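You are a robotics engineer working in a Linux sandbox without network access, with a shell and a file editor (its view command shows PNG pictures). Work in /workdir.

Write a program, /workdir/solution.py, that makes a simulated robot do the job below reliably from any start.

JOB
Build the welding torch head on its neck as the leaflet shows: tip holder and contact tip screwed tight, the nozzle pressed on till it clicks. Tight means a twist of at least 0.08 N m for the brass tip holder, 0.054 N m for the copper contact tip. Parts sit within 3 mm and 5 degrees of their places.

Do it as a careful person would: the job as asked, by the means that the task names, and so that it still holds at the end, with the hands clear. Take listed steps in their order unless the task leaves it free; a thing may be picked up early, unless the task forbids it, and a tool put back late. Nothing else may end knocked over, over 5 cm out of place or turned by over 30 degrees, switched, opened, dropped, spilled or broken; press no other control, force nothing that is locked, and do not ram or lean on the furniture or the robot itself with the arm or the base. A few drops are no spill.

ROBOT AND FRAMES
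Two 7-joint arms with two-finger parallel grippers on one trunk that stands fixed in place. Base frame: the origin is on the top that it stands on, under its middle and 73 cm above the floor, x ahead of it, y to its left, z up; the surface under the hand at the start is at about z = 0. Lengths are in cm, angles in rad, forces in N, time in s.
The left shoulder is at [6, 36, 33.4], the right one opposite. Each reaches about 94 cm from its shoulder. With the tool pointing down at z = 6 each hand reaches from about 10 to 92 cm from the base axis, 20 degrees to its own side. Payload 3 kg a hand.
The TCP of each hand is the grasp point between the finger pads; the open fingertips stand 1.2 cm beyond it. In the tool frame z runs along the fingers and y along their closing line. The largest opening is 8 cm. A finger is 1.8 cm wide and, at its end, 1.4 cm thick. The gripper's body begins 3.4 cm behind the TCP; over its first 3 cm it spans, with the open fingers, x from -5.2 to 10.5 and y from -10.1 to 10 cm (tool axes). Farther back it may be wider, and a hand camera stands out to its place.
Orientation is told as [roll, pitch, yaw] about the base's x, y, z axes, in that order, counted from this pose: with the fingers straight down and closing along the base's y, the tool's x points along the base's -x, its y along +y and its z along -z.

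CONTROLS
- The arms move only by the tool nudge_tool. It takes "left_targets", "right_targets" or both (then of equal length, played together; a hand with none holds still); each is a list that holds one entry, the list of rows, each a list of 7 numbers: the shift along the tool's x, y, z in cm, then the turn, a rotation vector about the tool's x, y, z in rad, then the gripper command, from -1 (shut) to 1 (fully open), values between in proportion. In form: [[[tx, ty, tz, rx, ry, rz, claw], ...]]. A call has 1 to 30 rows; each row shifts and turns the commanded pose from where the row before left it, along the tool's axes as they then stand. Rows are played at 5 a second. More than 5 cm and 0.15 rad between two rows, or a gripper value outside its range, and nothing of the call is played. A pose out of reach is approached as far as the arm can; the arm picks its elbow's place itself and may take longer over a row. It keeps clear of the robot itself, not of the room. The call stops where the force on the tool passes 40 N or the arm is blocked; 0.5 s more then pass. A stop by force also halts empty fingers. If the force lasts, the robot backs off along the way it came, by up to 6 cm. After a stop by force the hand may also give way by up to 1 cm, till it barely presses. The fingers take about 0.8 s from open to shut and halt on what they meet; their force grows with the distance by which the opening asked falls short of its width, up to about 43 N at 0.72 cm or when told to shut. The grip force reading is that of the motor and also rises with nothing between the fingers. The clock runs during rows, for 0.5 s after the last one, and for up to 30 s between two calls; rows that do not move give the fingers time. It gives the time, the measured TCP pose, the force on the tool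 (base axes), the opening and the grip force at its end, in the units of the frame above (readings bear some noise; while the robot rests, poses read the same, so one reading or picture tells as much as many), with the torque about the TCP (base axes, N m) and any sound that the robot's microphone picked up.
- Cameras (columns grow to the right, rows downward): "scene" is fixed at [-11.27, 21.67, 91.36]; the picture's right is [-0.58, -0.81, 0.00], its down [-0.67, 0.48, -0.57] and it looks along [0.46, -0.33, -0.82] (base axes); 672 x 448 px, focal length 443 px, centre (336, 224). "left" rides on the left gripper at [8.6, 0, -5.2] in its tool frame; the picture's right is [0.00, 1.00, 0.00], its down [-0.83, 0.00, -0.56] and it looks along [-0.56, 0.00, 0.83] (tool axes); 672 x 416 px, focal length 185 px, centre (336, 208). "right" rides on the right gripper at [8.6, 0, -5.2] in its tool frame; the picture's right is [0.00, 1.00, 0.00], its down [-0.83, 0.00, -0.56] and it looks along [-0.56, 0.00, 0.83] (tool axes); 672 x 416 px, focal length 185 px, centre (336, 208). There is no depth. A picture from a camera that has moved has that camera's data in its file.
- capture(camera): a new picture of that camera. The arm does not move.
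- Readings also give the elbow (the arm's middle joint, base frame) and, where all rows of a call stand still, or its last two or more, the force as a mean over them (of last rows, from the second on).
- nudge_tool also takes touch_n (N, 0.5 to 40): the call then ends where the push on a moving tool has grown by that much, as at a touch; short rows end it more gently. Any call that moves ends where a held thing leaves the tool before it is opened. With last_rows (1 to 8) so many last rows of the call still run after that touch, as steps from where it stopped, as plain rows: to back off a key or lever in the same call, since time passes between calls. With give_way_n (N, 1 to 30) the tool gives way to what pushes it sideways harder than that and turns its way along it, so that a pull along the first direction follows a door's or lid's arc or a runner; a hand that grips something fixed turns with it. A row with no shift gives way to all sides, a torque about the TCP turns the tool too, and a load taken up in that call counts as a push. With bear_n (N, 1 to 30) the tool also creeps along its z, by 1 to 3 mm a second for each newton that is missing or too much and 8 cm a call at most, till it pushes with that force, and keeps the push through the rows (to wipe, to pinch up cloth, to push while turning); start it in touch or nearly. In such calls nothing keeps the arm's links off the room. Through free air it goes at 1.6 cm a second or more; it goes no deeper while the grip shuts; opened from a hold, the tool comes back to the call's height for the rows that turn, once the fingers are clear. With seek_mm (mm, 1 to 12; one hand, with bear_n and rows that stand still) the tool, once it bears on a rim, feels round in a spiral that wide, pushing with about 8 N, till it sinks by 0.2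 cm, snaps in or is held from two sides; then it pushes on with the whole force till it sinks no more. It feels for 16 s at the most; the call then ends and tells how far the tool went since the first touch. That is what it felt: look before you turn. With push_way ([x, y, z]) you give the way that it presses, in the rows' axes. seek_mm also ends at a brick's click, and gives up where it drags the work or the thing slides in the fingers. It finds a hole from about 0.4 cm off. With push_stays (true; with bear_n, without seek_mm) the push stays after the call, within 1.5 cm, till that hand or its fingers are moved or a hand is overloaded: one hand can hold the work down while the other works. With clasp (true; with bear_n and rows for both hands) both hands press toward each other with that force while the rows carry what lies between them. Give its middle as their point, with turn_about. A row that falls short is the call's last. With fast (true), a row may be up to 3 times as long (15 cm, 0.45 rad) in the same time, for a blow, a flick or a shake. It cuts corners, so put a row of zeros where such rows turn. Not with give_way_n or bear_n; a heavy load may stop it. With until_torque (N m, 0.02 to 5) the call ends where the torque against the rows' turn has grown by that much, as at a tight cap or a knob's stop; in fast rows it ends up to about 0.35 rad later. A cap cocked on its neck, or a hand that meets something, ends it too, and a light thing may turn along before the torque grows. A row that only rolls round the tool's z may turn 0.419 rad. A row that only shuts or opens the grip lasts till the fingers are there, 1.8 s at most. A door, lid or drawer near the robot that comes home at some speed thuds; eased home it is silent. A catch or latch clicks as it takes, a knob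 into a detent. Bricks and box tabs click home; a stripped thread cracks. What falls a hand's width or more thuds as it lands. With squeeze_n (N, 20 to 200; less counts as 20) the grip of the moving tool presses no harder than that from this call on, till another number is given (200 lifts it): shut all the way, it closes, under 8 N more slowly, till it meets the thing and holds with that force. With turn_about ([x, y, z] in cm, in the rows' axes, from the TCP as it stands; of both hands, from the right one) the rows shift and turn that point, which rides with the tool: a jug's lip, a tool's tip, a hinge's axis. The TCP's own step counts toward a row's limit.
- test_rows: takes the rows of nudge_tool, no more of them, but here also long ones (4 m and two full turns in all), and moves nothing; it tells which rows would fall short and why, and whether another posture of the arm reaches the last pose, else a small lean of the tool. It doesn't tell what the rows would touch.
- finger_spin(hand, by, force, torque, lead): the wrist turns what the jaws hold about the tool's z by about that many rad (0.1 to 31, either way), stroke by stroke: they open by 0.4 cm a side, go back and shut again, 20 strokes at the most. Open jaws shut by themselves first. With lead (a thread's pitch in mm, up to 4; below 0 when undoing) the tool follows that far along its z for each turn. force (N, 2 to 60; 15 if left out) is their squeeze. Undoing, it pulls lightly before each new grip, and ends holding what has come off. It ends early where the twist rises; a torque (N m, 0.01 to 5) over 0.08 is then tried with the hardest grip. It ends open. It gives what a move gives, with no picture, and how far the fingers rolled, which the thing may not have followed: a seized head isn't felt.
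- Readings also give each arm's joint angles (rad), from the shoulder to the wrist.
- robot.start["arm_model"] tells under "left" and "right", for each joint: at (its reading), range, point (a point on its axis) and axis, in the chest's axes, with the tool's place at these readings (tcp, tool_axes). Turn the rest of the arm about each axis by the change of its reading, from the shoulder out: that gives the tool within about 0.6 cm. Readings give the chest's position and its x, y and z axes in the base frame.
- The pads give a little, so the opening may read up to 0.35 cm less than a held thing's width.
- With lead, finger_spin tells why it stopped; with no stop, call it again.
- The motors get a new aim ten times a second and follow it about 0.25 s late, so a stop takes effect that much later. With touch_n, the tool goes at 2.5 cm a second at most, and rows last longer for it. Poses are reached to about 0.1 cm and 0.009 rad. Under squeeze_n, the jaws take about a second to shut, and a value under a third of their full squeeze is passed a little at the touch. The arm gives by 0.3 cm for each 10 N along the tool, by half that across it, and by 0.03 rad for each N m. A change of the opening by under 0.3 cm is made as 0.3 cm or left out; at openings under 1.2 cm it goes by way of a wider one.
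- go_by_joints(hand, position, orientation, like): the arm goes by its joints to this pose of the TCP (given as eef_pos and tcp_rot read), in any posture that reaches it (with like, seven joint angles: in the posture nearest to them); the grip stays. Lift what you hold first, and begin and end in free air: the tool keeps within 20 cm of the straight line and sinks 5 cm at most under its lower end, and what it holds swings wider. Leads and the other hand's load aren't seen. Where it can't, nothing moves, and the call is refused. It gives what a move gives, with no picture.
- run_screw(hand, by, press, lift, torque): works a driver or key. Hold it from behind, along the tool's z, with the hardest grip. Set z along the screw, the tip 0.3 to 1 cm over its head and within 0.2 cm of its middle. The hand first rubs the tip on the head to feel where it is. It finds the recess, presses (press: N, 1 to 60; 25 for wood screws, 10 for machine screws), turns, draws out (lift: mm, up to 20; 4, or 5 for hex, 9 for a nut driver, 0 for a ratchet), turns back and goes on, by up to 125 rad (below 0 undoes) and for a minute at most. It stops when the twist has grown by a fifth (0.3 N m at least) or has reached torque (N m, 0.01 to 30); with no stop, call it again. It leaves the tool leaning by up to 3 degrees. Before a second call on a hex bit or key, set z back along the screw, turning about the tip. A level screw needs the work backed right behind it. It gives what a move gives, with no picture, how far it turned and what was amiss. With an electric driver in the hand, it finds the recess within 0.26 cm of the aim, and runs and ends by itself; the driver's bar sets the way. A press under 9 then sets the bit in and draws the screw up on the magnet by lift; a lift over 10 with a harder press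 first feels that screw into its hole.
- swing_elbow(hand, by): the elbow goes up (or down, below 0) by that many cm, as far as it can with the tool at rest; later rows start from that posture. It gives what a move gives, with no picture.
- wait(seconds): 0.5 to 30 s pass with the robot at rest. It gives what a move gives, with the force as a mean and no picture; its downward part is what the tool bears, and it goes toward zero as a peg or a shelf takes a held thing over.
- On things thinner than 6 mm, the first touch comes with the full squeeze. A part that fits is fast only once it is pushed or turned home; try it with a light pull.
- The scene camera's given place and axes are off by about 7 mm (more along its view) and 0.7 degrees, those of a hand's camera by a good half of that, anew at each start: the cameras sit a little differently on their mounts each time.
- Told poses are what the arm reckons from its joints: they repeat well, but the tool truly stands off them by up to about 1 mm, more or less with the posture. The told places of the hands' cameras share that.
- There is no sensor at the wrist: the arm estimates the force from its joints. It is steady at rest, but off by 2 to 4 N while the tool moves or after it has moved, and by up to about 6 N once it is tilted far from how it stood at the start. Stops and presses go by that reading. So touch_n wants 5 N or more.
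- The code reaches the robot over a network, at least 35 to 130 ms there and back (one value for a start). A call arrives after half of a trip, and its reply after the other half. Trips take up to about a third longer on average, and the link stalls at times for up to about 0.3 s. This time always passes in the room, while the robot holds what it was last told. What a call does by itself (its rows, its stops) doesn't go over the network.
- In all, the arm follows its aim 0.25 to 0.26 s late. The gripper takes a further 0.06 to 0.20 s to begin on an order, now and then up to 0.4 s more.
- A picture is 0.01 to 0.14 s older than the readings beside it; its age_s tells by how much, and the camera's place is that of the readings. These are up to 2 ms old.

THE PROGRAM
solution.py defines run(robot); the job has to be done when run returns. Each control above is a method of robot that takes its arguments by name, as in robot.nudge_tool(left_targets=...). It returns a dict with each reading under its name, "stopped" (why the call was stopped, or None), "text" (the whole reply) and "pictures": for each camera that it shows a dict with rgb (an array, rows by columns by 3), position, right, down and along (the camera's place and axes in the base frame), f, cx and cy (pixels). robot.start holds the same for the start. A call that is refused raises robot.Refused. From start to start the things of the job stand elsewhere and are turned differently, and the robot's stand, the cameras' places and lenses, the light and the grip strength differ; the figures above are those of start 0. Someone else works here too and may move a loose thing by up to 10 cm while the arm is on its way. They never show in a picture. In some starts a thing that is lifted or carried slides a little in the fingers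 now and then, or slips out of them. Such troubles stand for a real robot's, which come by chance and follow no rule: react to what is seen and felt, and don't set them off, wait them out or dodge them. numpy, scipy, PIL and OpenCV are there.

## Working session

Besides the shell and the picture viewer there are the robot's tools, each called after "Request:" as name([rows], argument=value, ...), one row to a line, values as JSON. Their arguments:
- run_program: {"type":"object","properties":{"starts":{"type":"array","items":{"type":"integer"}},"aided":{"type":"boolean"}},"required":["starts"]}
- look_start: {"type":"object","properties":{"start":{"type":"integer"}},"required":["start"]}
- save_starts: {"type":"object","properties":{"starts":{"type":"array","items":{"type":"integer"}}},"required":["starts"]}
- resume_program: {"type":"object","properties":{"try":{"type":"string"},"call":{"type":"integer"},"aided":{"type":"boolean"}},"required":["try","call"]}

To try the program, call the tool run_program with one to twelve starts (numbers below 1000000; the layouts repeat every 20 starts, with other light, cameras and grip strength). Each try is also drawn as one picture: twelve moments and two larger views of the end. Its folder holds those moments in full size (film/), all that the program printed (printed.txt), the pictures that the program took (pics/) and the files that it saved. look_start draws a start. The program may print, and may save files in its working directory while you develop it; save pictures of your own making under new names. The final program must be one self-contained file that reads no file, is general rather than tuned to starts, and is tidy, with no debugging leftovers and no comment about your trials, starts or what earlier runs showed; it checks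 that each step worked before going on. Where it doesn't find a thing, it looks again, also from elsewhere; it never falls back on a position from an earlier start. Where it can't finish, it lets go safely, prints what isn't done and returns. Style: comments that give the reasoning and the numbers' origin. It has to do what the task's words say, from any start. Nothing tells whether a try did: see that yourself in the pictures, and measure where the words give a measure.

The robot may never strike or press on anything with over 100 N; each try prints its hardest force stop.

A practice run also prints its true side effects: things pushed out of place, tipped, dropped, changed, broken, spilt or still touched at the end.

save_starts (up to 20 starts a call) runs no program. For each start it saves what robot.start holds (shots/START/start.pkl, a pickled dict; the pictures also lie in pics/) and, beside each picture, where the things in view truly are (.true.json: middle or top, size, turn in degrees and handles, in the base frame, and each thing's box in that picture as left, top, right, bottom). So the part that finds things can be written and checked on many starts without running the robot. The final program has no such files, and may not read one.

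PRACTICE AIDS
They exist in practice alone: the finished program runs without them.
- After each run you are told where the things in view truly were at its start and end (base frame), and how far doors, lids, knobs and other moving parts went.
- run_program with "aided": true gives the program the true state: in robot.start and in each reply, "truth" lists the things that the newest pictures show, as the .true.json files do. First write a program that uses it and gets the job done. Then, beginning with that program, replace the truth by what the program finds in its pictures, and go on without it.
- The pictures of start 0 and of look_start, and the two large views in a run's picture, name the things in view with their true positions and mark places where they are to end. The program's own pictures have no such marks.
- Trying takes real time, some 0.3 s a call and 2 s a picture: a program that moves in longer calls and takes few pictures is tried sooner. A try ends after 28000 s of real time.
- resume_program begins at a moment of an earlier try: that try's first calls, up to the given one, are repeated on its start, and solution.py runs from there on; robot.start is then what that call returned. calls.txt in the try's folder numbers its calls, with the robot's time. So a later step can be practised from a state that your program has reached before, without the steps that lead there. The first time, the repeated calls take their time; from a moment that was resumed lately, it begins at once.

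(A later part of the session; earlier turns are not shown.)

```bash
cd /workdir && cat src/70_job.py
```

```text
# ---------------------------------------------------------------- the job

NADIR = frame([-0.56, 0, -0.83], np.array([-1.0, 0, 0]))  # the hand's camera looks straight down
# How far above its seat a part comes to rest when it is merely set on: a screw on its first
# thread, the nozzle on its spring.
STANDS_PROUD = {RING: 0.0, HOLDER: 0.5, DIFFUSER: 0.0, TIP: 0.45, NOZZLE: 1.05}
SEATED = 0.3  # the job's tolerance
THREADS = {HOLDER: (1.25, 0.08), TIP: (1.0, 0.054)}  # the pitch in mm, and the twist that counts as tight
BACK_OFF = 4.0  # rad: 0.8 mm on the holder's thread, which frees the ring


class Cell:
    """The robot at its bench."""

    def __init__(self, robot):
        self.robot, self.reply = robot, robot.start
        self.room = Room()
        self.arms = [Arm(self, hand) for hand in ("left", "right")]
        self.surveys = 0
        self.fitter = None  # the arm that has brought the present part to the neck

    def other(self, arm):
        return self.arms[arm is self.arms[0]]

    def go(self, arm, p, R, then=None):
        """One arm works at a time; the other makes way."""
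        self.other(arm).rest()
        arm.travel(p, R, then)

    def arm_for(self, p, R):
        """The arm that reaches a pose: by choice one that is half stretched there, and at work already."""
        def effort(arm):
            return abs(np.linalg.norm((p - arm.joints.shoulder)[:2]) - 54) + 6 * arm.resting

        return next((arm for arm in sorted(self.arms, key=effort) if arm.reaches(p, R)), None)

    # -------- getting to know the bench

    def withdraw(self):
        """The hands start out over the leaflets, too near the wall to swing round."""
        for arm in self.arms:
            arm.play(arm.rows(np.r_[min(arm.p[0], 42), arm.p[1], HIGH_Z]) + 2 * STILL)
        self.park()

    def lookouts(self, arm):
        """Three poses high over the bench; each survey has other ones."""
        shift = np.array([(0, 0, 0), (-4, 9, 0), (-1, -9, 2)][self.surveys % 3])
        return [((place + shift) * [1, arm.side, 1], R)
                for place, R in (([24.0, -10, 30], NADIR), ([41.0, 4, 30], NADIR), ([38.0, 16, 30], down(0)))]

    def calibrate_camera(self, arm):
        """The fingers at three openings, and against two backgrounds, are the camera's target."""
        first, second, _ = self.lookouts(arm)
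        self.go(arm, *first)
        pictures = []
        for opening in (1.2, 4.0, 8.0):
            arm.set_opening(opening)
            pictures.append((arm.picture(), arm.opening))
        arm.move(*second)
        mount, share = calibrate(pictures + [(arm.picture(), arm.opening)])
        if share < 0.75:
            raise Trouble(f"the {arm.hand} camera does not show its fingers clearly")
        bench = pictures[-1][0]["rgb"][100:260, 150:520].reshape(-1, 3)
        arm.mount, arm.gain = mount, 128 / np.median(bench, 0)

    def survey(self):
        """Look over the whole bench with both cameras, and find the parts on it."""
        views, room = [], self.room
        try:
            for arm in sorted(self.arms, key=lambda arm: arm.resting):
                if arm.mount is None:
                    self.calibrate_camera(arm)
                for k, (p, R) in enumerate(self.lookouts(arm)):
                    if k == 0:
                        self.go(arm, p, R)
                        arm.set_opening(8.0)
                    else:
                        arm.move(p, R)
                    views.append(arm.look())
        finally:
            self.surveys += 1
        if not room.neck:
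            if not room.survey(views):
                raise Trouble("the neck or the leaflet does not show")
            for view in views:
                view.screens += room.screens()
        room.locate(views, 0.45 if self.surveys <= 3 else 0.3)  # in the end, a faint likeness is worth a close look

    def at_neck(self, arm, height, swing=0.0):
        """The hand straight over the neck, turned so that its wrist is at ease."""
        return (arm.neck or self.room.neck).point(height - NECK.seat), down(swing - 0.5 * arm.side)

    def measure_neck(self, arm):
        """An arm's readings are off by up to 1 mm, so each measures the neck for itself, in the
        posture in which it will work there. Views from three sides also give the height."""
        views = []
        self.go(arm, *self.at_neck(arm, 13.0))
        arm.set_opening(8.0)
        for swing in (-1.2, 1.2, 0.0):
            arm.move(*self.at_neck(arm, 13.0, swing))
            views.append(arm.look())
        steps = np.linspace(-0.4, 0.4, 9)
        score, neck = search([self.room.neck], views, grid(steps, steps, steps / 2))[0]
        if score < 0.4:
            raise Trouble("the neck does not show from close by")
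        arm.neck = refine(neck, views, np.eye(3), [0.2, 0.2, 0.1, 1e-3, 1e-3, 1e-3])
        self.room.place_stand(arm.neck, self.room.stand[1])  # from high up it was good to 0.2 cm only

    def prepare(self):
        if not self.room.neck:
            self.withdraw()
        while self.surveys < 3 and len(self.room.loose) < len(PARTS) or not self.room.neck:
            self.survey()
        for arm in sorted(self.arms, key=lambda arm: arm.resting):
            if not arm.neck:
                self.measure_neck(arm)

    # -------- picking a part up

    def lose(self, shape):
        """Someone has moved the part, or something else was taken for it."""
        self.room.doubted[shape].append(self.room.loose.pop(shape).at)
        raise Trouble(f"the {shape.name} is not where it was seen")

    def inspect(self, shape):
        """Find a part and look at it closely, one that lies from its ends and its side; returns the views."""
        room, views = self.room, []
        if shape not in room.loose:
            self.survey()
        if shape not in room.loose:
            raise Trouble(f"the {shape.name} does not show")
        for p, R in viewpoints(room.loose[shape], room):
            arm = all(view.axes[:, 0] @ R[:, 1] < 0.1 for view in views) and self.arm_for(p, R)
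            if arm:
                self.go(arm, p, R)
                arm.set_opening(8.0)
                views.append(arm.look())
                if len(views) == (2 if standing(room.loose[shape]) else 3):
                    break
        if not views:
            self.lose(shape)
        place = room.loose[shape].at * [1, 1, 0]
        score, solid = best_resting_pose(shape, place, room.floors(place), views, 0.9, 2.5)
        if score < 0.45 or not shows(views[-1], solid):
            self.lose(shape)
        room.loose[shape] = settle(solid, views)
        return views

    def look_again(self, arm, shape, views):
        """One more look at a loose part, which someone may have moved meanwhile."""
        views.append(arm.look())
        if not shows(views[-1], self.room.loose[shape]):
            self.lose(shape)
        self.room.loose[shape] = settle(self.room.loose[shape], views)
        return self.room.loose[shape]

    def choose_grasp(self, solid):
        for grasp in clear_grasps(solid, self.room):
            arm = self.arm_for(grasp.p, grasp.R)
            if arm:
                return arm, grasp
        del self.room.loose[solid.shape]
        raise Trouble(f"no hand can get at the {solid.shape.name}")

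    def straddle(self, shape, views):
        """Bring open fingers down round a part, looking on the way; returns the arm and its grasp."""
        for _ in range(4):
            solid = self.room.loose[shape]
            arm, grasp = self.choose_grasp(solid)
            self.go(arm, grasp.p + 3.5 * UP, grasp.R, then=(grasp.p, grasp.R))
            arm.set_opening(grasp.opening)
            seen = self.look_again(arm, shape, views)
            if seen.axis @ solid.axis < 0.9 or np.linalg.norm(seen.at - solid.at) > 0.25:
                continue
            solid, grasp = seen, follow(grasp, solid, seen)
            arm.move(grasp.p + 3.0 * UP, grasp.R)
            if grasp.purpose == "drag":
                return arm, grasp
            if arm.feel(grasp.p, grasp.R) and arm.p[2] > grasp.p[2] + 0.25:
                arm.unreached.append((grasp.p, grasp.R))
                raise Trouble(f"something is in the fingers' way at the {shape.name}")
            seen = self.look_again(arm, shape, views)
            if seen.axis @ solid.axis > 0.9:
                grasp = follow(grasp, solid, seen)
                arm.move(grasp.p, grasp.R)
                return arm, grasp
        self.lose(shape)

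    def pick(self, shape):
        """Take a part off the bench; returns the arm, and what its grasp is good for."""
        arm, grasp = self.straddle(shape, self.inspect(shape))
        solid = self.room.loose.pop(shape)
        if grasp.purpose != "drag":
            arm.grip(solid)
        elif arm.feel(grasp.p - 0.5 * UP):
            # After a touch the hand barely presses; 0.2 cm deeper it presses with some 5 N.
            deeper = arm.aim[0] - 0.2 * UP, arm.aim[1]
            arm.play(rows_through([arm.aim] + line(deeper, (deeper[0] + grasp.way, deeper[1]), 0.3)), touch_n=15)
        arm.rise(grasp.p[2] + 3.5)
        return arm, grasp.purpose

    def set_down(self, arm):
        """Put what a hand holds on a free part of the bench."""
        pose = next((pose for pose in free_places(arm.held, self.room) if arm.reaches(*pose)), None)
        if not pose:
            raise Trouble("there is no free place on the bench")
        self.go(arm, pose[0] + 2.5 * UP, pose[1], then=pose)
        arm.feel(*pose)
        arm.check_hold()
        solid = arm.held.out_of(arm.p, arm.R)
        arm.let_go()
        self.room.loose[solid.shape] = solid
        arm.move(arm.p + (4 + solid.at[2]) * UP)

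    def clear_neck(self):
        """The growing head would be in the way of a hand that reaches for a part close to the neck."""
        for shape, solid in list(self.room.loose.items()):
            if shape is not RING and np.linalg.norm((solid.at - self.room.neck.at)[:2]) < 5:
                arm, _ = self.pick(shape)
                if arm.held:
                    self.set_down(arm)

    def check_grip(self, arm):
        """See how the part sits in the fingers now; returns it in the base frame."""
        solid = refit_held(arm.held.out_of(arm.p, arm.R), arm.look(), arm.p, arm.R)
        arm.held = solid.into(arm.p, arm.R)
        return solid

    def hand_over(self, giver):
        """A part that lay is held across the fingers. The other hand takes it by its top end,
        at right angles to the first, and so has it along its own axis; returns that hand."""
        taker, shape = self.other(giver), giver.held.shape
        # Here both hands can lean by 45 degrees, and keep clear of what is built.
        meeting = np.array([36.0, 0, max(15, self.room.top + 6.5)])
        giver.travel(meeting, frame([0, -giver.side, -1], np.array([0, giver.side, -1.0])))
        solid, views = self.check_grip(giver), []

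        def pose(offset, roll=0.0):
            # The taker's fingertips, 1.2 cm beyond its TCP, stay 0.2 cm short of the giver's fingers.
            corners = giver.p + np.array([(-0.9, 0, 1.2), (-0.9, 0, -0.2)]) @ giver.R.T
            height = max(shape.top_grip, np.max((corners - solid.point(0)) @ solid.axis) + 1.4)
            # A part that has swung toward the giver's palm would bring the two hands together.
            if not -0.2 < solid.axis @ giver.R[:, 2] < 0.6 or height > shape.length + 0.7:
                raise Trouble(f"the {shape.name} sits badly in the fingers")
            R = frame(-solid.axis, giver.R[:, 2])
            return solid.point(height) + R @ offset, R @ turn([0, 0, roll])

        taker.set_opening(2 * shape.radius + 2.0)
        self.room.loose[shape] = solid  # to be kept clear of
        try:
            taker.travel(*pose([-3, 0, -6]), then=pose([0, 0, 0]))
        finally:
            del self.room.loose[shape]
        # The first view shows the top end; the second, with the wrist rolled, how deep the part
        # sits in the giver's fingers, which is where it will sit across the taker's.
        roll, steps = 1.3 * np.sign(taker.roll_room()), np.linspace(-0.4, 0.4, 9)
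        for offset, roll in (([-3, 0, -6], 0), ([0, 0, -4], roll), ([0, 0, -4], 0), ([0, 0, 0], 0)):
            taker.move(*pose(offset, roll))
            views.append(taker.look())
            giver.check_hold()
            shifts = grid(steps, steps, steps if len(views) == 2 else [0.0]) @ taker.R.T
            score, solid = search([solid], views, shifts)[0]
            solid = refine(solid, views, giver.R, [0.15, 0.15, 0.15, 1e-3, 0.03, 0.01])
            if score < 0.35 or (shape is HOLDER and wide_bore_votes(solid, views) < -0.05):
                raise Trouble(f"the {shape.name} does not show its top end to the other hand")
        taker.move(*pose([0, 0, 0]))
        taker.grip(solid)
        giver.let_go()
        giver.move(giver.p - 7 * giver.R[:, 2])
        giver.rest()
        return taker

    def fetch(self, shape):
        """Get a part into a hand by its top end; returns that arm."""
        for _ in range(6):
            arm, purpose = self.pick(shape)
            if purpose in ("fit", "pass"):
                return self.hand_over(arm) if purpose == "pass" else arm
            if arm.held:
                self.set_down(arm)
        raise Trouble(f"the {shape.name} won't lie so that it can be taken")

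    # -------- fitting it

    def put_on(self, arm):
        """Lower the held part onto the neck as far as it goes by itself, and let go."""
        shape, self.fitter = arm.held.shape, arm
        above, rest = self.room.top + 0.8, shape.seat + STANDS_PROUD[shape]

        def pose(bottom):
            p, R = self.at_neck(arm, bottom)
            R = R @ bend(arm.held.axis, -UP)
            return p - R @ arm.held.point(0), R

        def bottom():
            arm.check_hold()
            return arm.held.out_of(arm.p, arm.R).point(0)[2]

        for _ in range(3):
            self.go(arm, *pose(above + 1.2), then=pose(rest))
            self.check_grip(arm)
            arm.move(*pose(above))
            arm.feel(*pose(rest - 0.2))
            if shape in THREADS:  # it goes on by a mere 0.3 cm, so only the feel tells hole from rim
                on = arm.seek() and bottom() < rest + 0.4
            else:  # a part that is well on, but binds, drops home once it is let go
                if bottom() > rest + 0.15:
                    arm.seek()
                on = bottom() < max(rest + 0.15, self.room.top - 1.0)
            if on:
                arm.let_go()
                return
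            arm.rise(pose(above + 1.2)[0][2])
        raise Trouble(f"the {shape.name} catches on a rim")

    def take_hold(self, arm, shape, height):
        """Open fingers round the part on the neck, centred on it."""
        self.go(arm, *self.at_neck(arm, height + 2.5))
        arm.set_opening(2 * shape.radius + 1.0)
        arm.feel(*self.at_neck(arm, height))

    def take_off(self, arm, solid):
        """Lift a part that has stuck on its way down, to put it on anew."""
        self.take_hold(arm, solid.shape, solid.point(solid.shape.top_grip)[2])
        arm.grip(solid)
        arm.rise(self.room.top + 2.0 + solid.shape.top_grip)

    def spin(self, arm, shape, by, force, torque):
        return arm.call("finger_spin", hand=arm.hand, by=by, force=force, torque=torque,
                        lead=THREADS[shape][0] * (1 if by > 0 else -1))

    def run_down(self, arm, solid):
        """Turn a part down its thread; returns how far the fingers rolled till it felt tight, or None."""
        shape, rolled = solid.shape, 0.0
        self.take_hold(arm, shape, solid.point(shape.length - (0.2 if shape is HOLDER else 0.8))[2])
        for _ in range(3):  # the thread takes up to five turns, and a call makes two or three
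            stopped = self.spin(arm, shape, 31, 22, 1.5 * THREADS[shape][1])
            rolled += self.reply["fingers rolled"]
            if stopped:
                return rolled if "rose to the torque" in stopped else None
        return None

    def screw(self, arm, solid):
        """Screw a part home and tighten it; true if the wrist felt it tight."""
        shape, rolled = solid.shape, self.run_down(arm, solid)
        # The holder may bind on the edge of a ring that lies off centre, which feels just like its
        # seat. So it is backed off and run down again, till it goes no farther than the time before.
        for _ in range(3 if shape is HOLDER else 0):
            if rolled is None or rolled < BACK_OFF + 0.1:
                break
            self.spin(arm, shape, -BACK_OFF, 60, 0.3)
            rolled = self.run_down(arm, self.room.on_neck(shape, arm.neck))
        if rolled is not None:  # a little more for a margin; the fingers slip at about twice the twist
            self.spin(arm, shape, 1.0, 30, 1.8 * THREADS[shape][1])
        arm.let_go()
        return rolled is not None

    def press(self, arm, solid):
        """Press the nozzle home; true if it clicked, or was down already and took the push."""
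        self.take_hold(arm, NOZZLE, solid.point(NOZZLE.top_grip)[2])
        arm.grip(solid)
        # It snaps in at about 12 N; the arm gives 0.75 cm under the 25 N that are allowed.
        pushed = arm.feel(*self.at_neck(arm, NOZZLE.seat + NOZZLE.top_grip - 1.0), force=25)
        clicked = bool(self.reply.get("heard"))
        arm.let_go()
        return clicked or (pushed and solid.point(0)[2] < NOZZLE.seat + SEATED)

    def look_at_neck(self, arm, shape):
        """The part as it stands on the neck, or None. One view can't tell higher from farther off."""
        height = shape.seat + STANDS_PROUD[shape] + shape.length + 2.0
        arm.rise(height)
        arm.set_opening(6.0)
        self.go(arm, *self.at_neck(arm, height))
        views = []
        for swing in (1.3 * arm.side, 0.0):
            arm.move(*self.at_neck(arm, height, swing))
            views.append(arm.look())
        return find_on_neck(self.room.on_neck(shape, arm.neck), views)

    def fit(self, shape):
        """Each step is chosen by what the neck shows after the one before."""
        fast = not STANDS_PROUD[shape]
        for _ in range(6):
            seen = self.fitter and shape not in self.room.loose and self.look_at_neck(self.fitter, shape)
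            if not seen:
                self.put_on(self.fetch(shape))
                continue
            gap = seen.point(0)[2] - shape.seat
            if fast and gap < SEATED:
                self.room.built.append(shape)
                self.fitter = None
                return
            if not STANDS_PROUD[shape] or gap > STANDS_PROUD[shape] + 0.5:
                self.take_off(self.fitter, seen)
                self.put_on(self.fitter)
            else:
                fast = self.press(self.fitter, seen) if shape is NOZZLE else self.screw(self.fitter, seen)
        raise Trouble(f"the {shape.name} won't go home")

    # -------- the whole

    def recover(self):
        """Back empty hands out the way they came, and put down what a hand holds."""
        for arm in sorted(self.arms, key=lambda arm: arm.held is not None):
            if arm.held and arm.opening > 0.5:
                self.set_down(arm)
            elif not arm.resting:
                if arm.claw == -1:
                    arm.let_go(1.0)
                if arm.p[2] < 30:
                    arm.play(arm.rows(arm.p - 5 * arm.R[:, 2], step=1.0))

    def park(self):
        for arm in sorted(self.arms, key=lambda arm: -arm.side * arm.p[1]):
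            arm.rest()

    def persist(self, step, *arguments):
        """Try a step until it works, with the hands freed after each failure; true if it did."""
        for attempt in range(15):
            try:
                if attempt:
                    self.recover()
                step(*arguments)
                return True
            except (Trouble, self.robot.Refused) as trouble:
                print(f"Attempt {attempt + 1}: {trouble}.")
        return False


def run(robot):
    cell = Cell(robot)
    if cell.persist(cell.prepare):
        cell.persist(cell.clear_neck)
        for shape in PARTS:
            if not cell.persist(cell.fit, shape):
                cell.persist(cell.recover)
                break
    cell.persist(cell.park)
    missing = [shape.name for shape in PARTS if shape not in cell.room.built]
    print("Not fitted: " + ", ".join(missing) + "." if missing else "The torch head is built.")
```

```bash
cd /workdir && cat src/10_basics.py src/50_arm.py src/60_sight.py
```

```text
"""Builds a welding torch head on its neck: insulator ring, tip holder (screwed), gas diffuser,
contact tip (screwed) and gas nozzle (pressed till it clicks), in the leaflet's order.

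Each hand camera is first calibrated on its own fingers. A survey from high up then finds the
neck, the loose parts and what must not be touched. Parts are placed by fitting their outlines,
as turned shapes, to the pictures, and are looked at again on the way down to them. A part that
stands is taken from above; one that lies is passed to the other hand, which takes it by its top
end. It is lowered onto the neck by feel, and each further step is chosen by what the neck then
shows. After a slip, or where a part has been moved, the robot frees its hands and looks afresh.

Lengths are in cm, angles in rad and forces in N. A pose is a place p with a matrix R whose
columns are the tool's axes, both in the base frame. The sizes of the parts and of the bench's
fittings were measured in the hand cameras' pictures; none of their places is assumed.
"""
from typing import NamedTuple

import cv2
import numpy as np
from scipy import ndimage
from scipy.optimize import least_squares
from scipy.spatial.transform import Rotation

UP = np.array([0.0, 0.0, 1.0])
TOOL_DOWN = np.diag([-1.0, 1.0, -1.0])  # the tool's axes at roll = pitch = yaw = 0


# ---------------------------------------------------------------- geometry

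def unit(v):
    return v / np.linalg.norm(v, axis=-1, keepdims=True)


def turn(rotvec):
    return Rotation.from_rotvec(rotvec).as_matrix()


def rotvec_of(R):
    return Rotation.from_matrix(R).as_rotvec()


def angle_between(A, B):
    return np.linalg.norm(rotvec_of(A.T @ B))


def bend(a, b):
    """The shortest turn from direction a to direction b."""
    normal = np.cross(a, b)
    return turn(unit(normal + 1e-12) * np.arctan2(np.linalg.norm(normal), a @ b))


def heading(angle):
    return np.array([np.cos(angle), np.sin(angle), 0.0])


def frame(z, x):
    """Axes with this z, and an x as near as can be to the one given."""
    z = unit(np.asarray(z, float))
    x = unit(x - z * np.dot(x, z))
    return np.column_stack([x, np.cross(z, x), z])


def down(yaw):
    """The tool pointing straight down; its camera then looks toward heading(yaw)."""
    return frame(-UP, -heading(yaw))


def across(axis):
    """Two unit vectors square to an axis and to each other."""
    F = frame(axis, np.eye(3)[np.argmin(np.abs(axis))])
    return F[:, 0], F[:, 1]



def grid(*spans):
    """All combinations of the values along each axis."""
    return np.stack(np.meshgrid(*spans, indexing="ij"), -1).reshape(-1, len(spans))


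# ---------------------------------------------------------------- moving an arm

class Trouble(Exception):
    """A step went wrong, in a way that a fresh attempt may mend."""


TRAVEL_Z = 21.0  # over the finished head (13.3) with 5 cm of nozzle out of the fingers
HIGH_Z = 35.0    # over the leaflets (26.5), also where a move by joints sinks its 5 cm
# At rest the hand is high out to its own side, and the shoulder's housing, which stands out
# along the second joint's axis, is turned away from the work. The way there leads through a
# tucked posture, so that the hand doesn't swing out toward the wall.
REST = np.array([-1.75, 0.1, 1.3, 1.9, -0.1, 1.28, -0.5])
TUCKED = np.array([-0.5, -0.5, 0.0, 2.35, 0.0, 1.28, -0.5])
STILL = [np.zeros(6)]  # a row without a move


def line(start, end, step, roll=0.0):
    """Poses along the straight line from one to another, `step` cm and 0.12 rad apart at most.
    The tool tilts and rolls the shortest way, and then rolls by `roll` more."""
    (p, R), (q, S) = start, end
    tilt = bend(R[:, 2], S[:, 2])
    tilt, roll = rotvec_of(tilt), rotvec_of((tilt @ R).T @ S) + [0, 0, roll]
    n = int(np.ceil(max(np.linalg.norm(q - p) / step, np.linalg.norm(tilt + R @ roll) / 0.12, 1)))
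    return [(p + t * (q - p), turn(t * tilt) @ R @ turn(t * roll)) for t in np.linspace(0, 1, n + 1)]


def rows_through(poses):
    return [np.r_[(q - p) @ R, rotvec_of(R.T @ S)] for (p, R), (q, S) in zip(poses, poses[1:])]


class Arm:
    """One arm with its gripper and camera."""

    def __init__(self, cell, hand):
        self.cell, self.hand = cell, hand
        self.joints = Joints(cell.robot.start, hand)
        self.side = np.sign(self.joints.shoulder[1])
        self.claw, self.aim = 1.0, (self.p, self.R)  # as last commanded
        self.mount, self.gain = None, None  # the camera's calibration
        self.neck = None  # where this arm's own readings put the neck
        self.held = None  # the Solid between the fingers, in the tool frame
        self.unreached = []  # poses that it has failed to get to

    def read(self, name):
        return np.array(self.cell.reply[f"{self.hand}_{name}"], float)

    @property
    def p(self):
        return self.read("eef_pos")

    @property
    def R(self):
        return Rotation.from_euler("xyz", self.read("tcp_rot")).as_matrix() @ TOOL_DOWN

    @property
    def opening(self):
        return float(self.read("opening"))

    @property
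    def resting(self):
        return np.abs(self.read("joint angles") - REST).max() < 0.4

    def roll_room(self):
        """How much farther the wrist can roll one way about the tool's z than the other."""
        q = self.read("joint angles")
        return (self.joints.range[6].mean() - q[6]) * (self.joints.forward(q[None])[3][0, 6] @ self.R[:, 2])

    def call(self, control, aim=None, **arguments):
        """Run a control, keep its readings, and return why it stopped, if it did.

        Rows count from the commanded pose, round which the tool scatters by about 0.05 cm. That
        pose is the call's `aim` if the tool got there, and otherwise where the tool is."""
        self.cell.reply = getattr(self.cell.robot, control)(**arguments)
        stopped = self.cell.reply["stopped"]
        there = aim and not stopped and np.linalg.norm(self.p - aim[0]) < 0.15 and angle_between(self.R, aim[1]) < 0.015
        self.aim = aim if there else (self.p, self.R)
        return stopped

    def targets(self, rows):
        return {f"{self.hand}_targets": [[[*map(float, row), self.claw] for row in rows]]}

    def play(self, rows, **options):
        for i in range(0, len(rows), 30):
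            p, R = self.aim
            for row in rows[i:i + 30]:
                p, R = p + R @ row[:3], R @ turn(row[3:])
            stopped = self.call("nudge_tool", (p, R), **self.targets(rows[i:i + 30]), **options)
            if stopped:
                return stopped
        return None

    def rows(self, p, R=None, step=3.0):
        """Rows along the straight line to a pose."""
        return rows_through(line(self.aim, (p, self.aim[1] if R is None else R), step))

    def follow(self, way):
        """Go through poses in free air; three still rows let the arm settle."""
        stopped = self.play(rows_through(way) + 3 * STILL)
        self.check_hold()
        if stopped or np.linalg.norm(self.p - way[-1][0]) > 0.4 or angle_between(self.R, way[-1][1]) > 0.04:
            raise Trouble(f"the {self.hand} hand did not get where it was sent")

    def move(self, p, R=None):
        self.follow(line(self.aim, (p, self.aim[1] if R is None else R), 3.0))

    def feel(self, p, R=None, force=7.0):
        """Go slowly toward a pose until something pushes back; true if it did.

        The force estimate wanders by up to 4 N on the move, so 7 N is a sure touch."""
        return bool(self.play(self.rows(p, R, 0.3) + 2 * STILL, touch_n=force))

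    def seek(self):
        """Feel round with the held part for a hole or a peg; true if it is then held sideways."""
        stopped = self.play(5 * STILL, bear_n=8, seek_mm=4, push_way=(-self.held.axis).tolist())
        return "held from two sides" in (stopped or "")

    def rise(self, z):
        """Straight up, as far as the arm can."""
        if self.p[2] < z - 1:
            self.play(self.rows(np.r_[self.aim[0][:2], z]) + STILL)
            self.check_hold()

    def jump(self, p, R, postures, checked=True):
        """Go by joints in the first of these postures whose way is clear; true if there was one."""
        now = self.read("joint angles")
        for q in postures:
            way = self.joints.forward(now + np.linspace(0, 1, 17)[:, None] * (q - now))[:2]
            # Where the joints' even way sinks more than 5 cm, the robot takes one of its own.
            if checked and (way[0][:, 2].min() < min(self.p[2], p[2]) - 5 or not self.is_clear(zip(*way))):
                continue
            try:
                stopped = self.call("go_by_joints", (p, R), hand=self.hand, position=p.tolist(), like=q.tolist(),
                                    orientation=Rotation.from_matrix(R @ TOOL_DOWN).as_euler("xyz").tolist())
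            except self.cell.robot.Refused:
                continue
            self.check_hold()
            if stopped:
                raise Trouble(f"the {self.hand} arm was stopped on its way")
            return True
        return False

    def take_posture(self, q):
        (p,), (R,), _, _ = self.joints.forward(q[None])
        for z in (TRAVEL_Z, HIGH_Z):
            self.rise(z)
            if self.jump(p, R, [q]):
                return
        # From high up and close in, any way that the robot may choose keeps off the bench and the wall.
        self.play(self.rows(np.r_[min(self.p[0], 30), self.p[1], HIGH_Z]))
        if not self.jump(p, R, [q], checked=False):
            self.move(p, R)

    def rest(self):
        """Out of the other arm's way and out of its pictures."""
        if not self.resting:
            self.take_posture(TUCKED)
            self.take_posture(REST)

    def postures(self, p, R, then):
        """The postures for a pose from which the arm can go on to the pose `then`."""
        postures = np.array(self.joints.postures(p, R, self.read("joint angles")))
        return list(postures[self.joints.solve(*then, postures, None)[1]]) if len(postures) else []

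    def test(self, poses):
        """What the robot says about a way through these poses; nothing moves."""
        return self.cell.robot.test_rows(**self.targets(rows_through([self.aim, *poses])))["text"]

    def reaches(self, p, R):
        """Whether the joints allow a pose and the way down to it, clear of the robot's own body."""
        if (any(np.linalg.norm(p - q) < 8 and angle_between(R, S) < 0.4 for q, S in self.unreached)
                or not self.postures(np.r_[p[:2], max(p[2], TRAVEL_Z)], R, (p, R))):
            return False
        self.cell.other(self).rest()
        return not any("no clear posture" in self.test([(p + z * UP, R)]) for z in (3.5, 0))

    def glide(self, p, R, then):
        """Go up, across and down in straight lines, no higher than need be, so that a part that
        slips out doesn't fall far; false if no such way is clear. The wrist may have to roll the
        long way round."""
        for z, roll in grid([5, 8, 11, 14, 17, TRAVEL_Z, HIGH_Z], [0, -2 * np.pi, 2 * np.pi]):
            start = np.r_[self.aim[0][:2], max(z, min(self.aim[0][2], p[2]))], self.aim[1]
            end = np.r_[p[:2], max(z, p[2])], R
            level = line(start, end, 3.0, roll)
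            sparse = line(self.aim, start, 7.0) + level[1::3] + line(end, then, 7.0)  # a test takes 30 rows
            if (len(level) < 52 and all(self.clearance(*pose) > 1.2 for pose in level)
                    and "every row is in reach" in self.test(sparse)):
                # A pose that comes twice is a row at rest, which keeps a corner from being cut.
                self.follow(line(self.aim, start, 3.0) + level + line(end, (p, R), 3.0))
                return True
        return False

    def swing(self, p, R, then):
        """Go by joints to above a pose, and glide down from there; false if no way is clear.

        Failing all else, the swing ends in the open, where it doesn't near the wall, and from
        where the hand can pass under the other arm's shoulder."""
        for over in (np.r_[p[:2], max(p[2], TRAVEL_Z)], np.r_[p[:2], HIGH_Z], np.array([26, p[1] / 2, HIGH_Z])):
            self.rise(over[2])
            if self.jump(over, R, self.postures(over, R, then)) and self.glide(p, R, then):
                return True
        return False

    def travel(self, p, R, then=None):
        """Go to a pose, in a posture that also suits the pose `then`."""
        held, ways = self.held, [self.glide, self.swing] if self.held else [self.swing, self.glide]
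        if self.resting:
            self.take_posture(TUCKED)
        try:
            if self.is_near(p, R):
                self.move(p, R)
            elif not any(way(p, R, then or (p, R)) for way in ways):
                self.take_posture(TUCKED)
                if not any(way(p, R, then or (p, R)) for way in ways):
                    raise Trouble(f"the {self.hand} arm finds no clear way")
        except Trouble:
            if self.held is held:  # a slip says nothing about the pose
                self.unreached.append((p, R))
            raise

    def is_near(self, p, R):
        """Whether a short straight move through free air leads to a pose."""
        return (np.linalg.norm(p - self.p) < 12 and angle_between(self.R, R) < 0.6
                and self.is_clear(line(self.aim, (p, R), 1.0)))

    def clearance(self, p, R):
        return self.cell.room.clearance(p, R, self.opening, self.held)

    def is_clear(self, way):
        """Whether a way keeps 2 cm from everything, or about as much as its ends do."""
        room = [self.clearance(*pose) for pose in way]
        return min(room) >= min(2.0, room[0] - 0.3, room[-1] - 0.3)

    def set_opening(self, width):
        self.claw = float(np.clip(width / 4 - 1, -1, 1))
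        self.play(STILL)

    def grip(self, solid):
        """Shut on a part, which the pads then centre and turn parallel to themselves."""
        shape, local = solid.shape, solid.into(self.p, self.R)
        endwise = abs(local.axis[1]) > 0.85
        self.claw = -1.0
        self.play(STILL, squeeze_n=25 if shape in (RING, DIFFUSER) else 40)  # the others are metal
        # The pads give, so the opening reads up to 0.35 cm short.
        if not -0.45 < self.opening - (shape.length if endwise else 2 * shape.radius) < 0.2:
            raise Trouble(f"the fingers did not close on the {shape.name}")
        self.held = Solid(shape, local.at * [1, 0, 1], unit(local.axis * ([0, 1, 0] if endwise else [1, 0, 1])))

    def let_go(self, spare=1.6):
        self.held = None
        self.set_opening(self.opening + spare)

    def check_hold(self):
        """Shut fingers close further once the part has left them."""
        if self.held and self.opening < 0.5:
            name, self.held = self.held.shape.name, None
            raise Trouble(f"the {name} slipped out of the fingers")

    def picture(self):
        return self.cell.robot.capture(camera=self.hand)["pictures"][self.hand]

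    def look(self):
        """A picture from the settled arm, with the camera placed by its own calibration."""
        at, axes = mounted(self.mount)
        hands = [(arm.p, arm.R, gripper_boxes(arm.opening)[:5 if arm is self else None]) for arm in self.cell.arms]
        return View(self.picture(), self.p + self.R @ at, self.R @ axes, hands + self.cell.room.screens(), self.gain)


# ---------------------------------------------------------------- close looks

def viewpoints(solid, room):
    """Poses of the open hand from which its camera sees a part, the nearest first; last those
    from which the view is flat, or the stand hides some of it."""
    along = 0.0 if standing(solid) else np.arctan2(solid.axis[1], solid.axis[0])
    yaws, second_best = along + np.radians([0, 180, 90, -90, 45, -45, 135, -135]), []
    for z, short, yaw in grid([5, 8, 11, 15, 20], [1, -3, 7], yaws):
        p, R = solid.at + z * UP - short * heading(yaw), down(yaw)
        hidden = np.any([behind(screen, p + R @ CAMERA_AT, balls_of(solid)[:, :3]) for screen in room.screens()], 0)
        if hidden.mean() < 0.6 and room.clearance(p, R, 8.0) > 1.5:
            if hidden.mean() < 0.1 and short < 7:
                yield p, R
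            else:
                second_best.append((p, R))
    yield from second_best


def shows(view, solid):
    """Whether a picture agrees with a part being there; it does if it shows too little to tell."""
    count = len(solid.edges(view)[0])
    steps = np.linspace(-0.3, 0.3, 7)
    return count < 25 or search([solid], [view], grid(steps, steps, [0.0]), 1.5)[0][0] * (count + 15) / count > 0.45


def wide_bore_votes(solid, views):
    """Above nil if the tip holder's bottom end shows the wide bore, or its top the narrow one.

    Outward from a dark mouth the picture brightens: 0.40 cm from the axis at the wide bore, 0.26 cm
    at the narrow one. From afar, blur makes the wide one look narrow, so near views count far more."""
    u, v = across(solid.axis)
    circle = np.array([np.cos(angle) * u + np.sin(angle) * v for angle in np.arange(24) * np.pi / 12])
    shifts = grid(*[np.linspace(-0.1, 0.1, 7)] * 2) @ [u, v]
    circles = shifts[:, None, None] + np.array([0.35, 0.45, 0.21, 0.31])[:, None, None] * circle
    votes = 0.0
    for sign, centre in zip((1, -1), solid.point([0, HOLDER.length])):
        facing = [view for view in views
                  if -sign * unit(view.at - centre) @ solid.axis > 0.45 and view.sees(centre + 0.6 * circle).all()]
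        if facing:
            view = min(facing, key=lambda view: np.linalg.norm(view.at - centre))
            green = np.log(sample(view.rgb, view.project(centre + circles))[..., 1] + 3)
            wide, narrow = np.median(green[:, 1::2] - green[:, ::2], 2).max(0)
            likeness = (wide - narrow) / (abs(wide) + abs(narrow) + 0.02)  # over 0.1 if wide, under -0.35 if not
            votes += sign * (likeness + 0.15) * (10 / np.linalg.norm(view.at - centre)) ** 8
    return votes


def settle(solid, views):
    """Refit a loose part to close views, the right way round."""
    shape, loosely = solid.shape, [0.2, 0.2, 0.2, 0.1, 0.1, 0.1]
    guesses = [solid, solid.flipped()] if shape in (TIP, NOZZLE) else [solid]
    # Only from the side does the tip's stub have another outline than its cone.
    square = [view for view in views if abs(unit(view.at - solid.at) @ solid.axis) < 0.4] or views
    solid = search([refine(guess, views, np.eye(3), loosely, (5, 3, 2, 1.5)) for guess in guesses], square)[0][1]
    # A part that is nearly level or upright on the bench or the plate is exactly so.
    axis = UP * np.sign(solid.axis[2]) if standing(solid) else unit(solid.axis * [1, 1, 0])
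    height = shape.length / 2 if standing(solid) else shape.radius
    for floor in (0.0, PLATE):
        if axis @ solid.axis > np.cos(0.2) and abs(solid.at[2] - height - floor) < 0.3:
            resting = Solid(shape, np.r_[solid.at[:2], height + floor], axis)
            solid = refine(resting, views, np.eye(3), [0.2, 0.2, 0.05, 1e-3, 1e-3, 0.1])
    if shape.reversible:
        return solid.flipped() if solid.axis[2] < -0.85 else solid
    return solid.flipped() if shape is HOLDER and wide_bore_votes(solid, views) < 0 else solid


def refit_held(solid, view, p, R):
    """A held part after a look by the hand that holds it.

    Between the pads it can only slide and swing. One camera can't tell a slide from a shift
    along the line of sight, so it is taken to have slid the way that its weight pulls, and only
    if that fits clearly better than any place within 0.12 cm of where it was."""
    steps = np.linspace(-0.12, 0.12, 7)
    stayed = search([solid], [view], grid(steps / 2, steps, [0.0]) @ view.axes.T)[0][0]
    fall = unit(R[:, 1] * R[2, 1] - UP)
    swings = [turn(angle * R[:, 1]) for angle in np.arange(-0.7, 0.71, 0.05)]
    guesses = [Solid(solid.shape, p + S @ (solid.at - p), S @ solid.axis) for S in swings]
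    score, moved = search(guesses, [view], np.outer(np.arange(-0.3, 1.5, 0.05), fall))[0]
    if score < max(stayed + 0.08, 0.4):
        return solid
    return refine(moved, [view], frame(fall, R[:, 1]), [1e-3, 0.03, 0.2, 0.05, 1e-3, 1e-3])


def wall_share(solid, view):
    """How much of the wall that an upright part turns to the camera has the part's colour."""
    shape, front = solid.shape, (view.at - solid.at)
    height, angle = grid(np.linspace(0.15, 0.85, 8) * shape.length, np.linspace(-0.7, 0.7, 7)).T
    out = np.array([heading(a) for a in angle + np.arctan2(front[1], front[0])])
    wall = solid.point(height) + np.interp(height - shape.length / 2, shape.s, shape.r)[:, None] * out
    rgb = sample(view.rgb, view.project(wall)[None])
    # What a pale part covers on the neck is brass, red or copper.
    like = shape.finish.shows(rgb) if shape.finish.mix else np.ptp(rgb, axis=-1) < 0.25 * rgb.max(-1)
    seen = view.sees(wall)
    return np.sum(like * seen) / max(seen.sum(), 1)


def find_on_neck(seated, views):
    """A part where it stands on the neck, at or above its seat; None if it doesn't show there."""
    score, solid = search([seated._replace(at=seated.at + lift * UP) for lift in np.arange(-0.3, 5.5, 0.1)],
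                          views, grid([-0.1, 0, 0.1], [-0.1, 0, 0.1], [0.0]), 1.5)[0]
    solid = refine(solid, views, np.eye(3), [0.1, 0.1, 0.2, 0.02, 0.02, 1e-3])
    # Outline and colour add up to over 1.5 if it is there, and otherwise to under 1.
    return solid if search([solid], views)[0][0] + np.mean([wall_share(solid, view) for view in views]) > 1.25 else None
```

```bash
cd /workdir && cat src/30_parts.py | head -90; cat mk.sh dev/mkres.py dev/replay.py; tail -30 runs/065_start220/printed.txt; ls runs/065_start220
```

```text
# ---------------------------------------------------------------- the parts, and finding them

def warmth(rgb):
    """Red less blue as a share of the brightness. Shadows and highlights don't change it: it is
    -0.3 on the blue stand, nil on the bench, and 0.02 to 0.04 on nickel and on cream plastic."""
    return (rgb[..., 0] - rgb[..., 2]) / (rgb.sum(-1) + 30)


class Finish(NamedTuple):
    """A vivid finish has a hue in degrees, and a mix of red, green and blue that is nil on grey.
    A pale one shows by its warmth, and by steps of brightness as far as these can be trusted."""
    hue: float = None
    mix: tuple = None
    trust: float = 0.0

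    def channels(self, rgb):
        """How much of the finish there is, scaled like a grey level, and the grey level."""
        tint = rgb @ self.mix if self.mix else 1500 * np.clip(warmth(rgb), -0.015, 0.04)
        return np.float32(np.stack([tint, rgb.mean(-1)], -1))

    def step(self, slopes, mouth, aloft):
        """The step sought across an edge, from the channels' slopes away from the surface: the
        finish fades at the outline, and a bore's mouth is dark. Aloft, a pale part may show
        against the leaflet's paper, which is as warm; there any step will do."""
        tint, grey = slopes[..., 0], slopes[..., 1]
        outline = np.hypot(tint / 2, grey) if aloft and not self.mix else self.trust * np.abs(grey) - tint
        return np.where(mouth, -grey, outline)

    def shows(self, rgb):
        """How much each pixel looks like this finish, from 0 to 1."""
        hue, saturation, value = cv2.cvtColor(rgb, cv2.COLOR_RGB2HSV).transpose(2, 0, 1)
        vivid = np.clip((saturation - 0.2) / 0.2, 0, 1)
        if self.mix:
            return vivid * np.exp(-(((hue - self.hue + 180) % 360 - 180) / 13) ** 2)
        # The blurred edge of a vivid thing looks pale and warm, too, and so may a black thing.
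        pale = (1 - ndimage.maximum_filter(vivid, 5)) * np.clip((value - 50) / 30, 0, 1)
        return pale * np.clip(warmth(rgb) / 0.02, -0.5, 1)


BRASS, COPPER, RED = Finish(45, (0.5, 0.5, -1)), Finish(22, (1, -0.3, -0.7)), Finish(8, (1, -0.7, -0.3))
CREAM, NICKEL = Finish(trust=0.5), Finish(trust=0.1)  # nickel's highlights are not its outline


class Shape:
    """A turned part: (height, radius) up its outside, the radii of the mouths of its bores at the
    bottom and at the top, and where its bottom end belongs. All were measured in pictures.
    `grips` are the TCP's heights up the part for a hand across its lower half and for one from above."""

    def __init__(self, name, finish, profile, bores, seat, grips=(None, None)):
        self.name, self.finish, self.bores, self.seat = name, finish, bores, seat
        self.low_grip, self.top_grip = grips
        self.length, self.radius = profile[-1][0], max(r for _, r in profile)
        closed = np.array([(0, 0), *profile, (self.length, 0)])
        self.s, self.r = closed[:, 0] - self.length / 2, closed[:, 1]
        self.reversible = bores[0] == bores[1] and profile[0][1] == profile[-1][1]


RING = Shape("insulator ring", CREAM, [(0, 0.975), (1.2, 0.975)], (0.65, 0.65), 7.0, (None, 1.35))
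HOLDER = Shape("tip holder", BRASS, [(0, 0.7), (2.52, 0.7), (2.6, 0.62)], (0.48, 0.35), 8.2, (0.38, 2.6))
DIFFUSER = Shape("gas diffuser", RED, [(0, 0.975), (2.2, 0.975)], (0.77, 0.77), 8.2, (0.2, 2.0))
TIP = Shape("contact tip", COPPER, [(0, 0.21), (0.1, 0.3), (0.7, 0.3), (0.7, 0.5), (2.45, 0.5), (3.1, 0.27)],
            (0, 0), 10.1, (0.5, 2.8))
NOZZLE = Shape("gas nozzle", NICKEL, [(0, 1.23), (5.2, 1.23), (7.8, 0.93)], (1.04, 0.78), 5.5, (2.0, 4.9))
PARTS = (RING, HOLDER, DIFFUSER, TIP, NOZZLE)  # in the leaflet's order
# The neck's brass end: the shoulder that takes the ring, and the threaded stud.
NECK = Shape("neck", BRASS, [(0, 0.575), (1.2, 0.575), (1.2, 0.4), (1.9, 0.4), (2.0, 0.3)], (0, 0), 7.0)


class Solid(NamedTuple):
    """A shape with the place of its middle, and its axis from the bottom end to the top."""
    shape: Shape
    at: np.ndarray
    axis: np.ndarray

    @property
    def aloft(self):
        return self.at[2] > 8.5

    def point(self, height):
        return self.at + np.multiply.outer(np.asarray(height) - self.shape.length / 2, self.axis)

    def out_of(self, p, R):
        """From the frame of a tool at this pose into the base frame."""
        return Solid(self.shape, p + R @ self.at, R @ self.axis)

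    def into(self, p, R):
        return Solid(self.shape, (self.at - p) @ R, self.axis @ R)

#!/bin/bash
cd /workdir; cat src/*.py "$@" > solution.py; python3 -c "exec(open('solution.py').read())"
"""mkres.py RUN CALL SCRIPT: solution.py = src + tap + the state after that call + SCRIPT (uses cell, left, right, robot)"""
import sys,glob,base64,zlib,textwrap,os,subprocess
run,call,script=sys.argv[1:4]
f=f'/workdir/runs/{run}/state{call}.pkl'
if not os.path.exists(f): subprocess.run(['python3','/workdir/dev/replay.py',run,call])
s=''.join(open(x).read() for x in sorted(glob.glob('/workdir/src/*.py'))+['/workdir/dev/tap.py','/workdir/dev/restore.py'])
s+='import base64,zlib\n_ST=%r\n'%base64.b64encode(zlib.compress(open(f,'rb').read()))
s+='def _run(robot):\n    cell=restore(robot,_pk.loads(zlib.decompress(base64.b64decode(_ST)))); left,right=cell.arms\n'+textwrap.indent(open(script).read(),'    ')
compile(s,'x','exec'); open('/workdir/solution.py','w').write(s)
"""replay.py RUN CALL [CALL..]: replays a tapped run offline and saves the cell's state after these calls (tap numbering)"""
import pickle,sys,os,cv2,numpy as np,copy
run=sys.argv[1]; stops=sorted(map(int,sys.argv[2:]))
start,rec=pickle.load(open(f'/workdir/runs/{run}/rec.pkl','rb'))
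os.makedirs('/tmp/rp',exist_ok=True); os.chdir('/tmp/rp')
src=open(f'/workdir/runs/{run}/solution.py').read().split('# ---- development only')[0]
ns={'__name__':'sol','print':lambda *a,**k:None}; exec(src,ns)
cells=[]; init=ns['Cell'].__init__
def _i(s,r): init(s,r); cells.append(s)
ns['Cell'].__init__=_i
def plain(x):
    if isinstance(x,ns['Solid']): return ('solid',x.shape.name,x.at,x.axis)
    if isinstance(x,ns['Shape']): return ('shape',x.name)
    if isinstance(x,ns['Arm']): return ('arm',x.hand)
    if isinstance(x,dict): return ('dict',[(plain(k),plain(v)) for k,v in x.items()])
    if isinstance(x,list): return [plain(y) for y in x]
    return x
class Refused(Exception): pass
class Fake:
    def __init__(s): s.start=start; s.Refused=Refused; s.i=0
    def __getattr__(s,n):
        def f(**k):
            if s.i in stops:
                c=cells[0]
                st=dict(model={a:b for a,b in start.items() if a not in('pictures','truth')},reply={a:b for a,b in c.reply.items() if a not in('pictures','truth')},
                        cell={a:plain(b) for a,b in vars(c).items() if a not in('robot','reply','room','arms')},
                        room={a:plain(b) for a,b in vars(c.room).items()},arms=[{a:plain(b) for a,b in vars(m).items() if a not in('cell','joints')} for m in c.arms])
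                pickle.dump(st,open(f'/workdir/runs/{run}/state{s.i}.pkl','wb')); print('saved',s.i,'call no.',s.i-sum(isinstance(r[2],tuple) for r in rec[:s.i]))
                if s.i==stops[-1]: os._exit(0)
            name,kk,r=rec[s.i]; s.i+=1; assert name==n,(s.i,name,n)
            if isinstance(r,tuple): raise Refused(r[1])
            r=dict(r); r['pictures']={a:dict(b,rgb=cv2.imdecode(b['rgb'],1)) for a,b in r.get('pictures',{}).items()}
            return r
        return f
ns['run'](Fake())
Attempt 1: the tip holder is not where it was seen.
Attempt 2: the tip holder slipped out of the fingers.
Attempt 3: the tip holder does not show.
Attempt 4: the tip holder is not where it was seen.
Attempt 5: no hand can get at the tip holder.
Attempt 6: no hand can get at the tip holder.
Attempt 7: no hand can get at the tip holder.
Attempt 8: no hand can get at the tip holder.
Attempt 9: no hand can get at the tip holder.
Attempt 10: no hand can get at the tip holder.
Attempt 11: no hand can get at the tip holder.
Attempt 12: no hand can get at the tip holder.
Attempt 13: no hand can get at the tip holder.
Attempt 14: no hand can get at the tip holder.
Attempt 15: no hand can get at the tip holder.
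Not fitted: tip holder, gas diffuser, contact tip, gas nozzle.
calls.txt
film
film.png
log.txt
notes.pkl
pics
printed.txt
rec.pkl
solution.py
```

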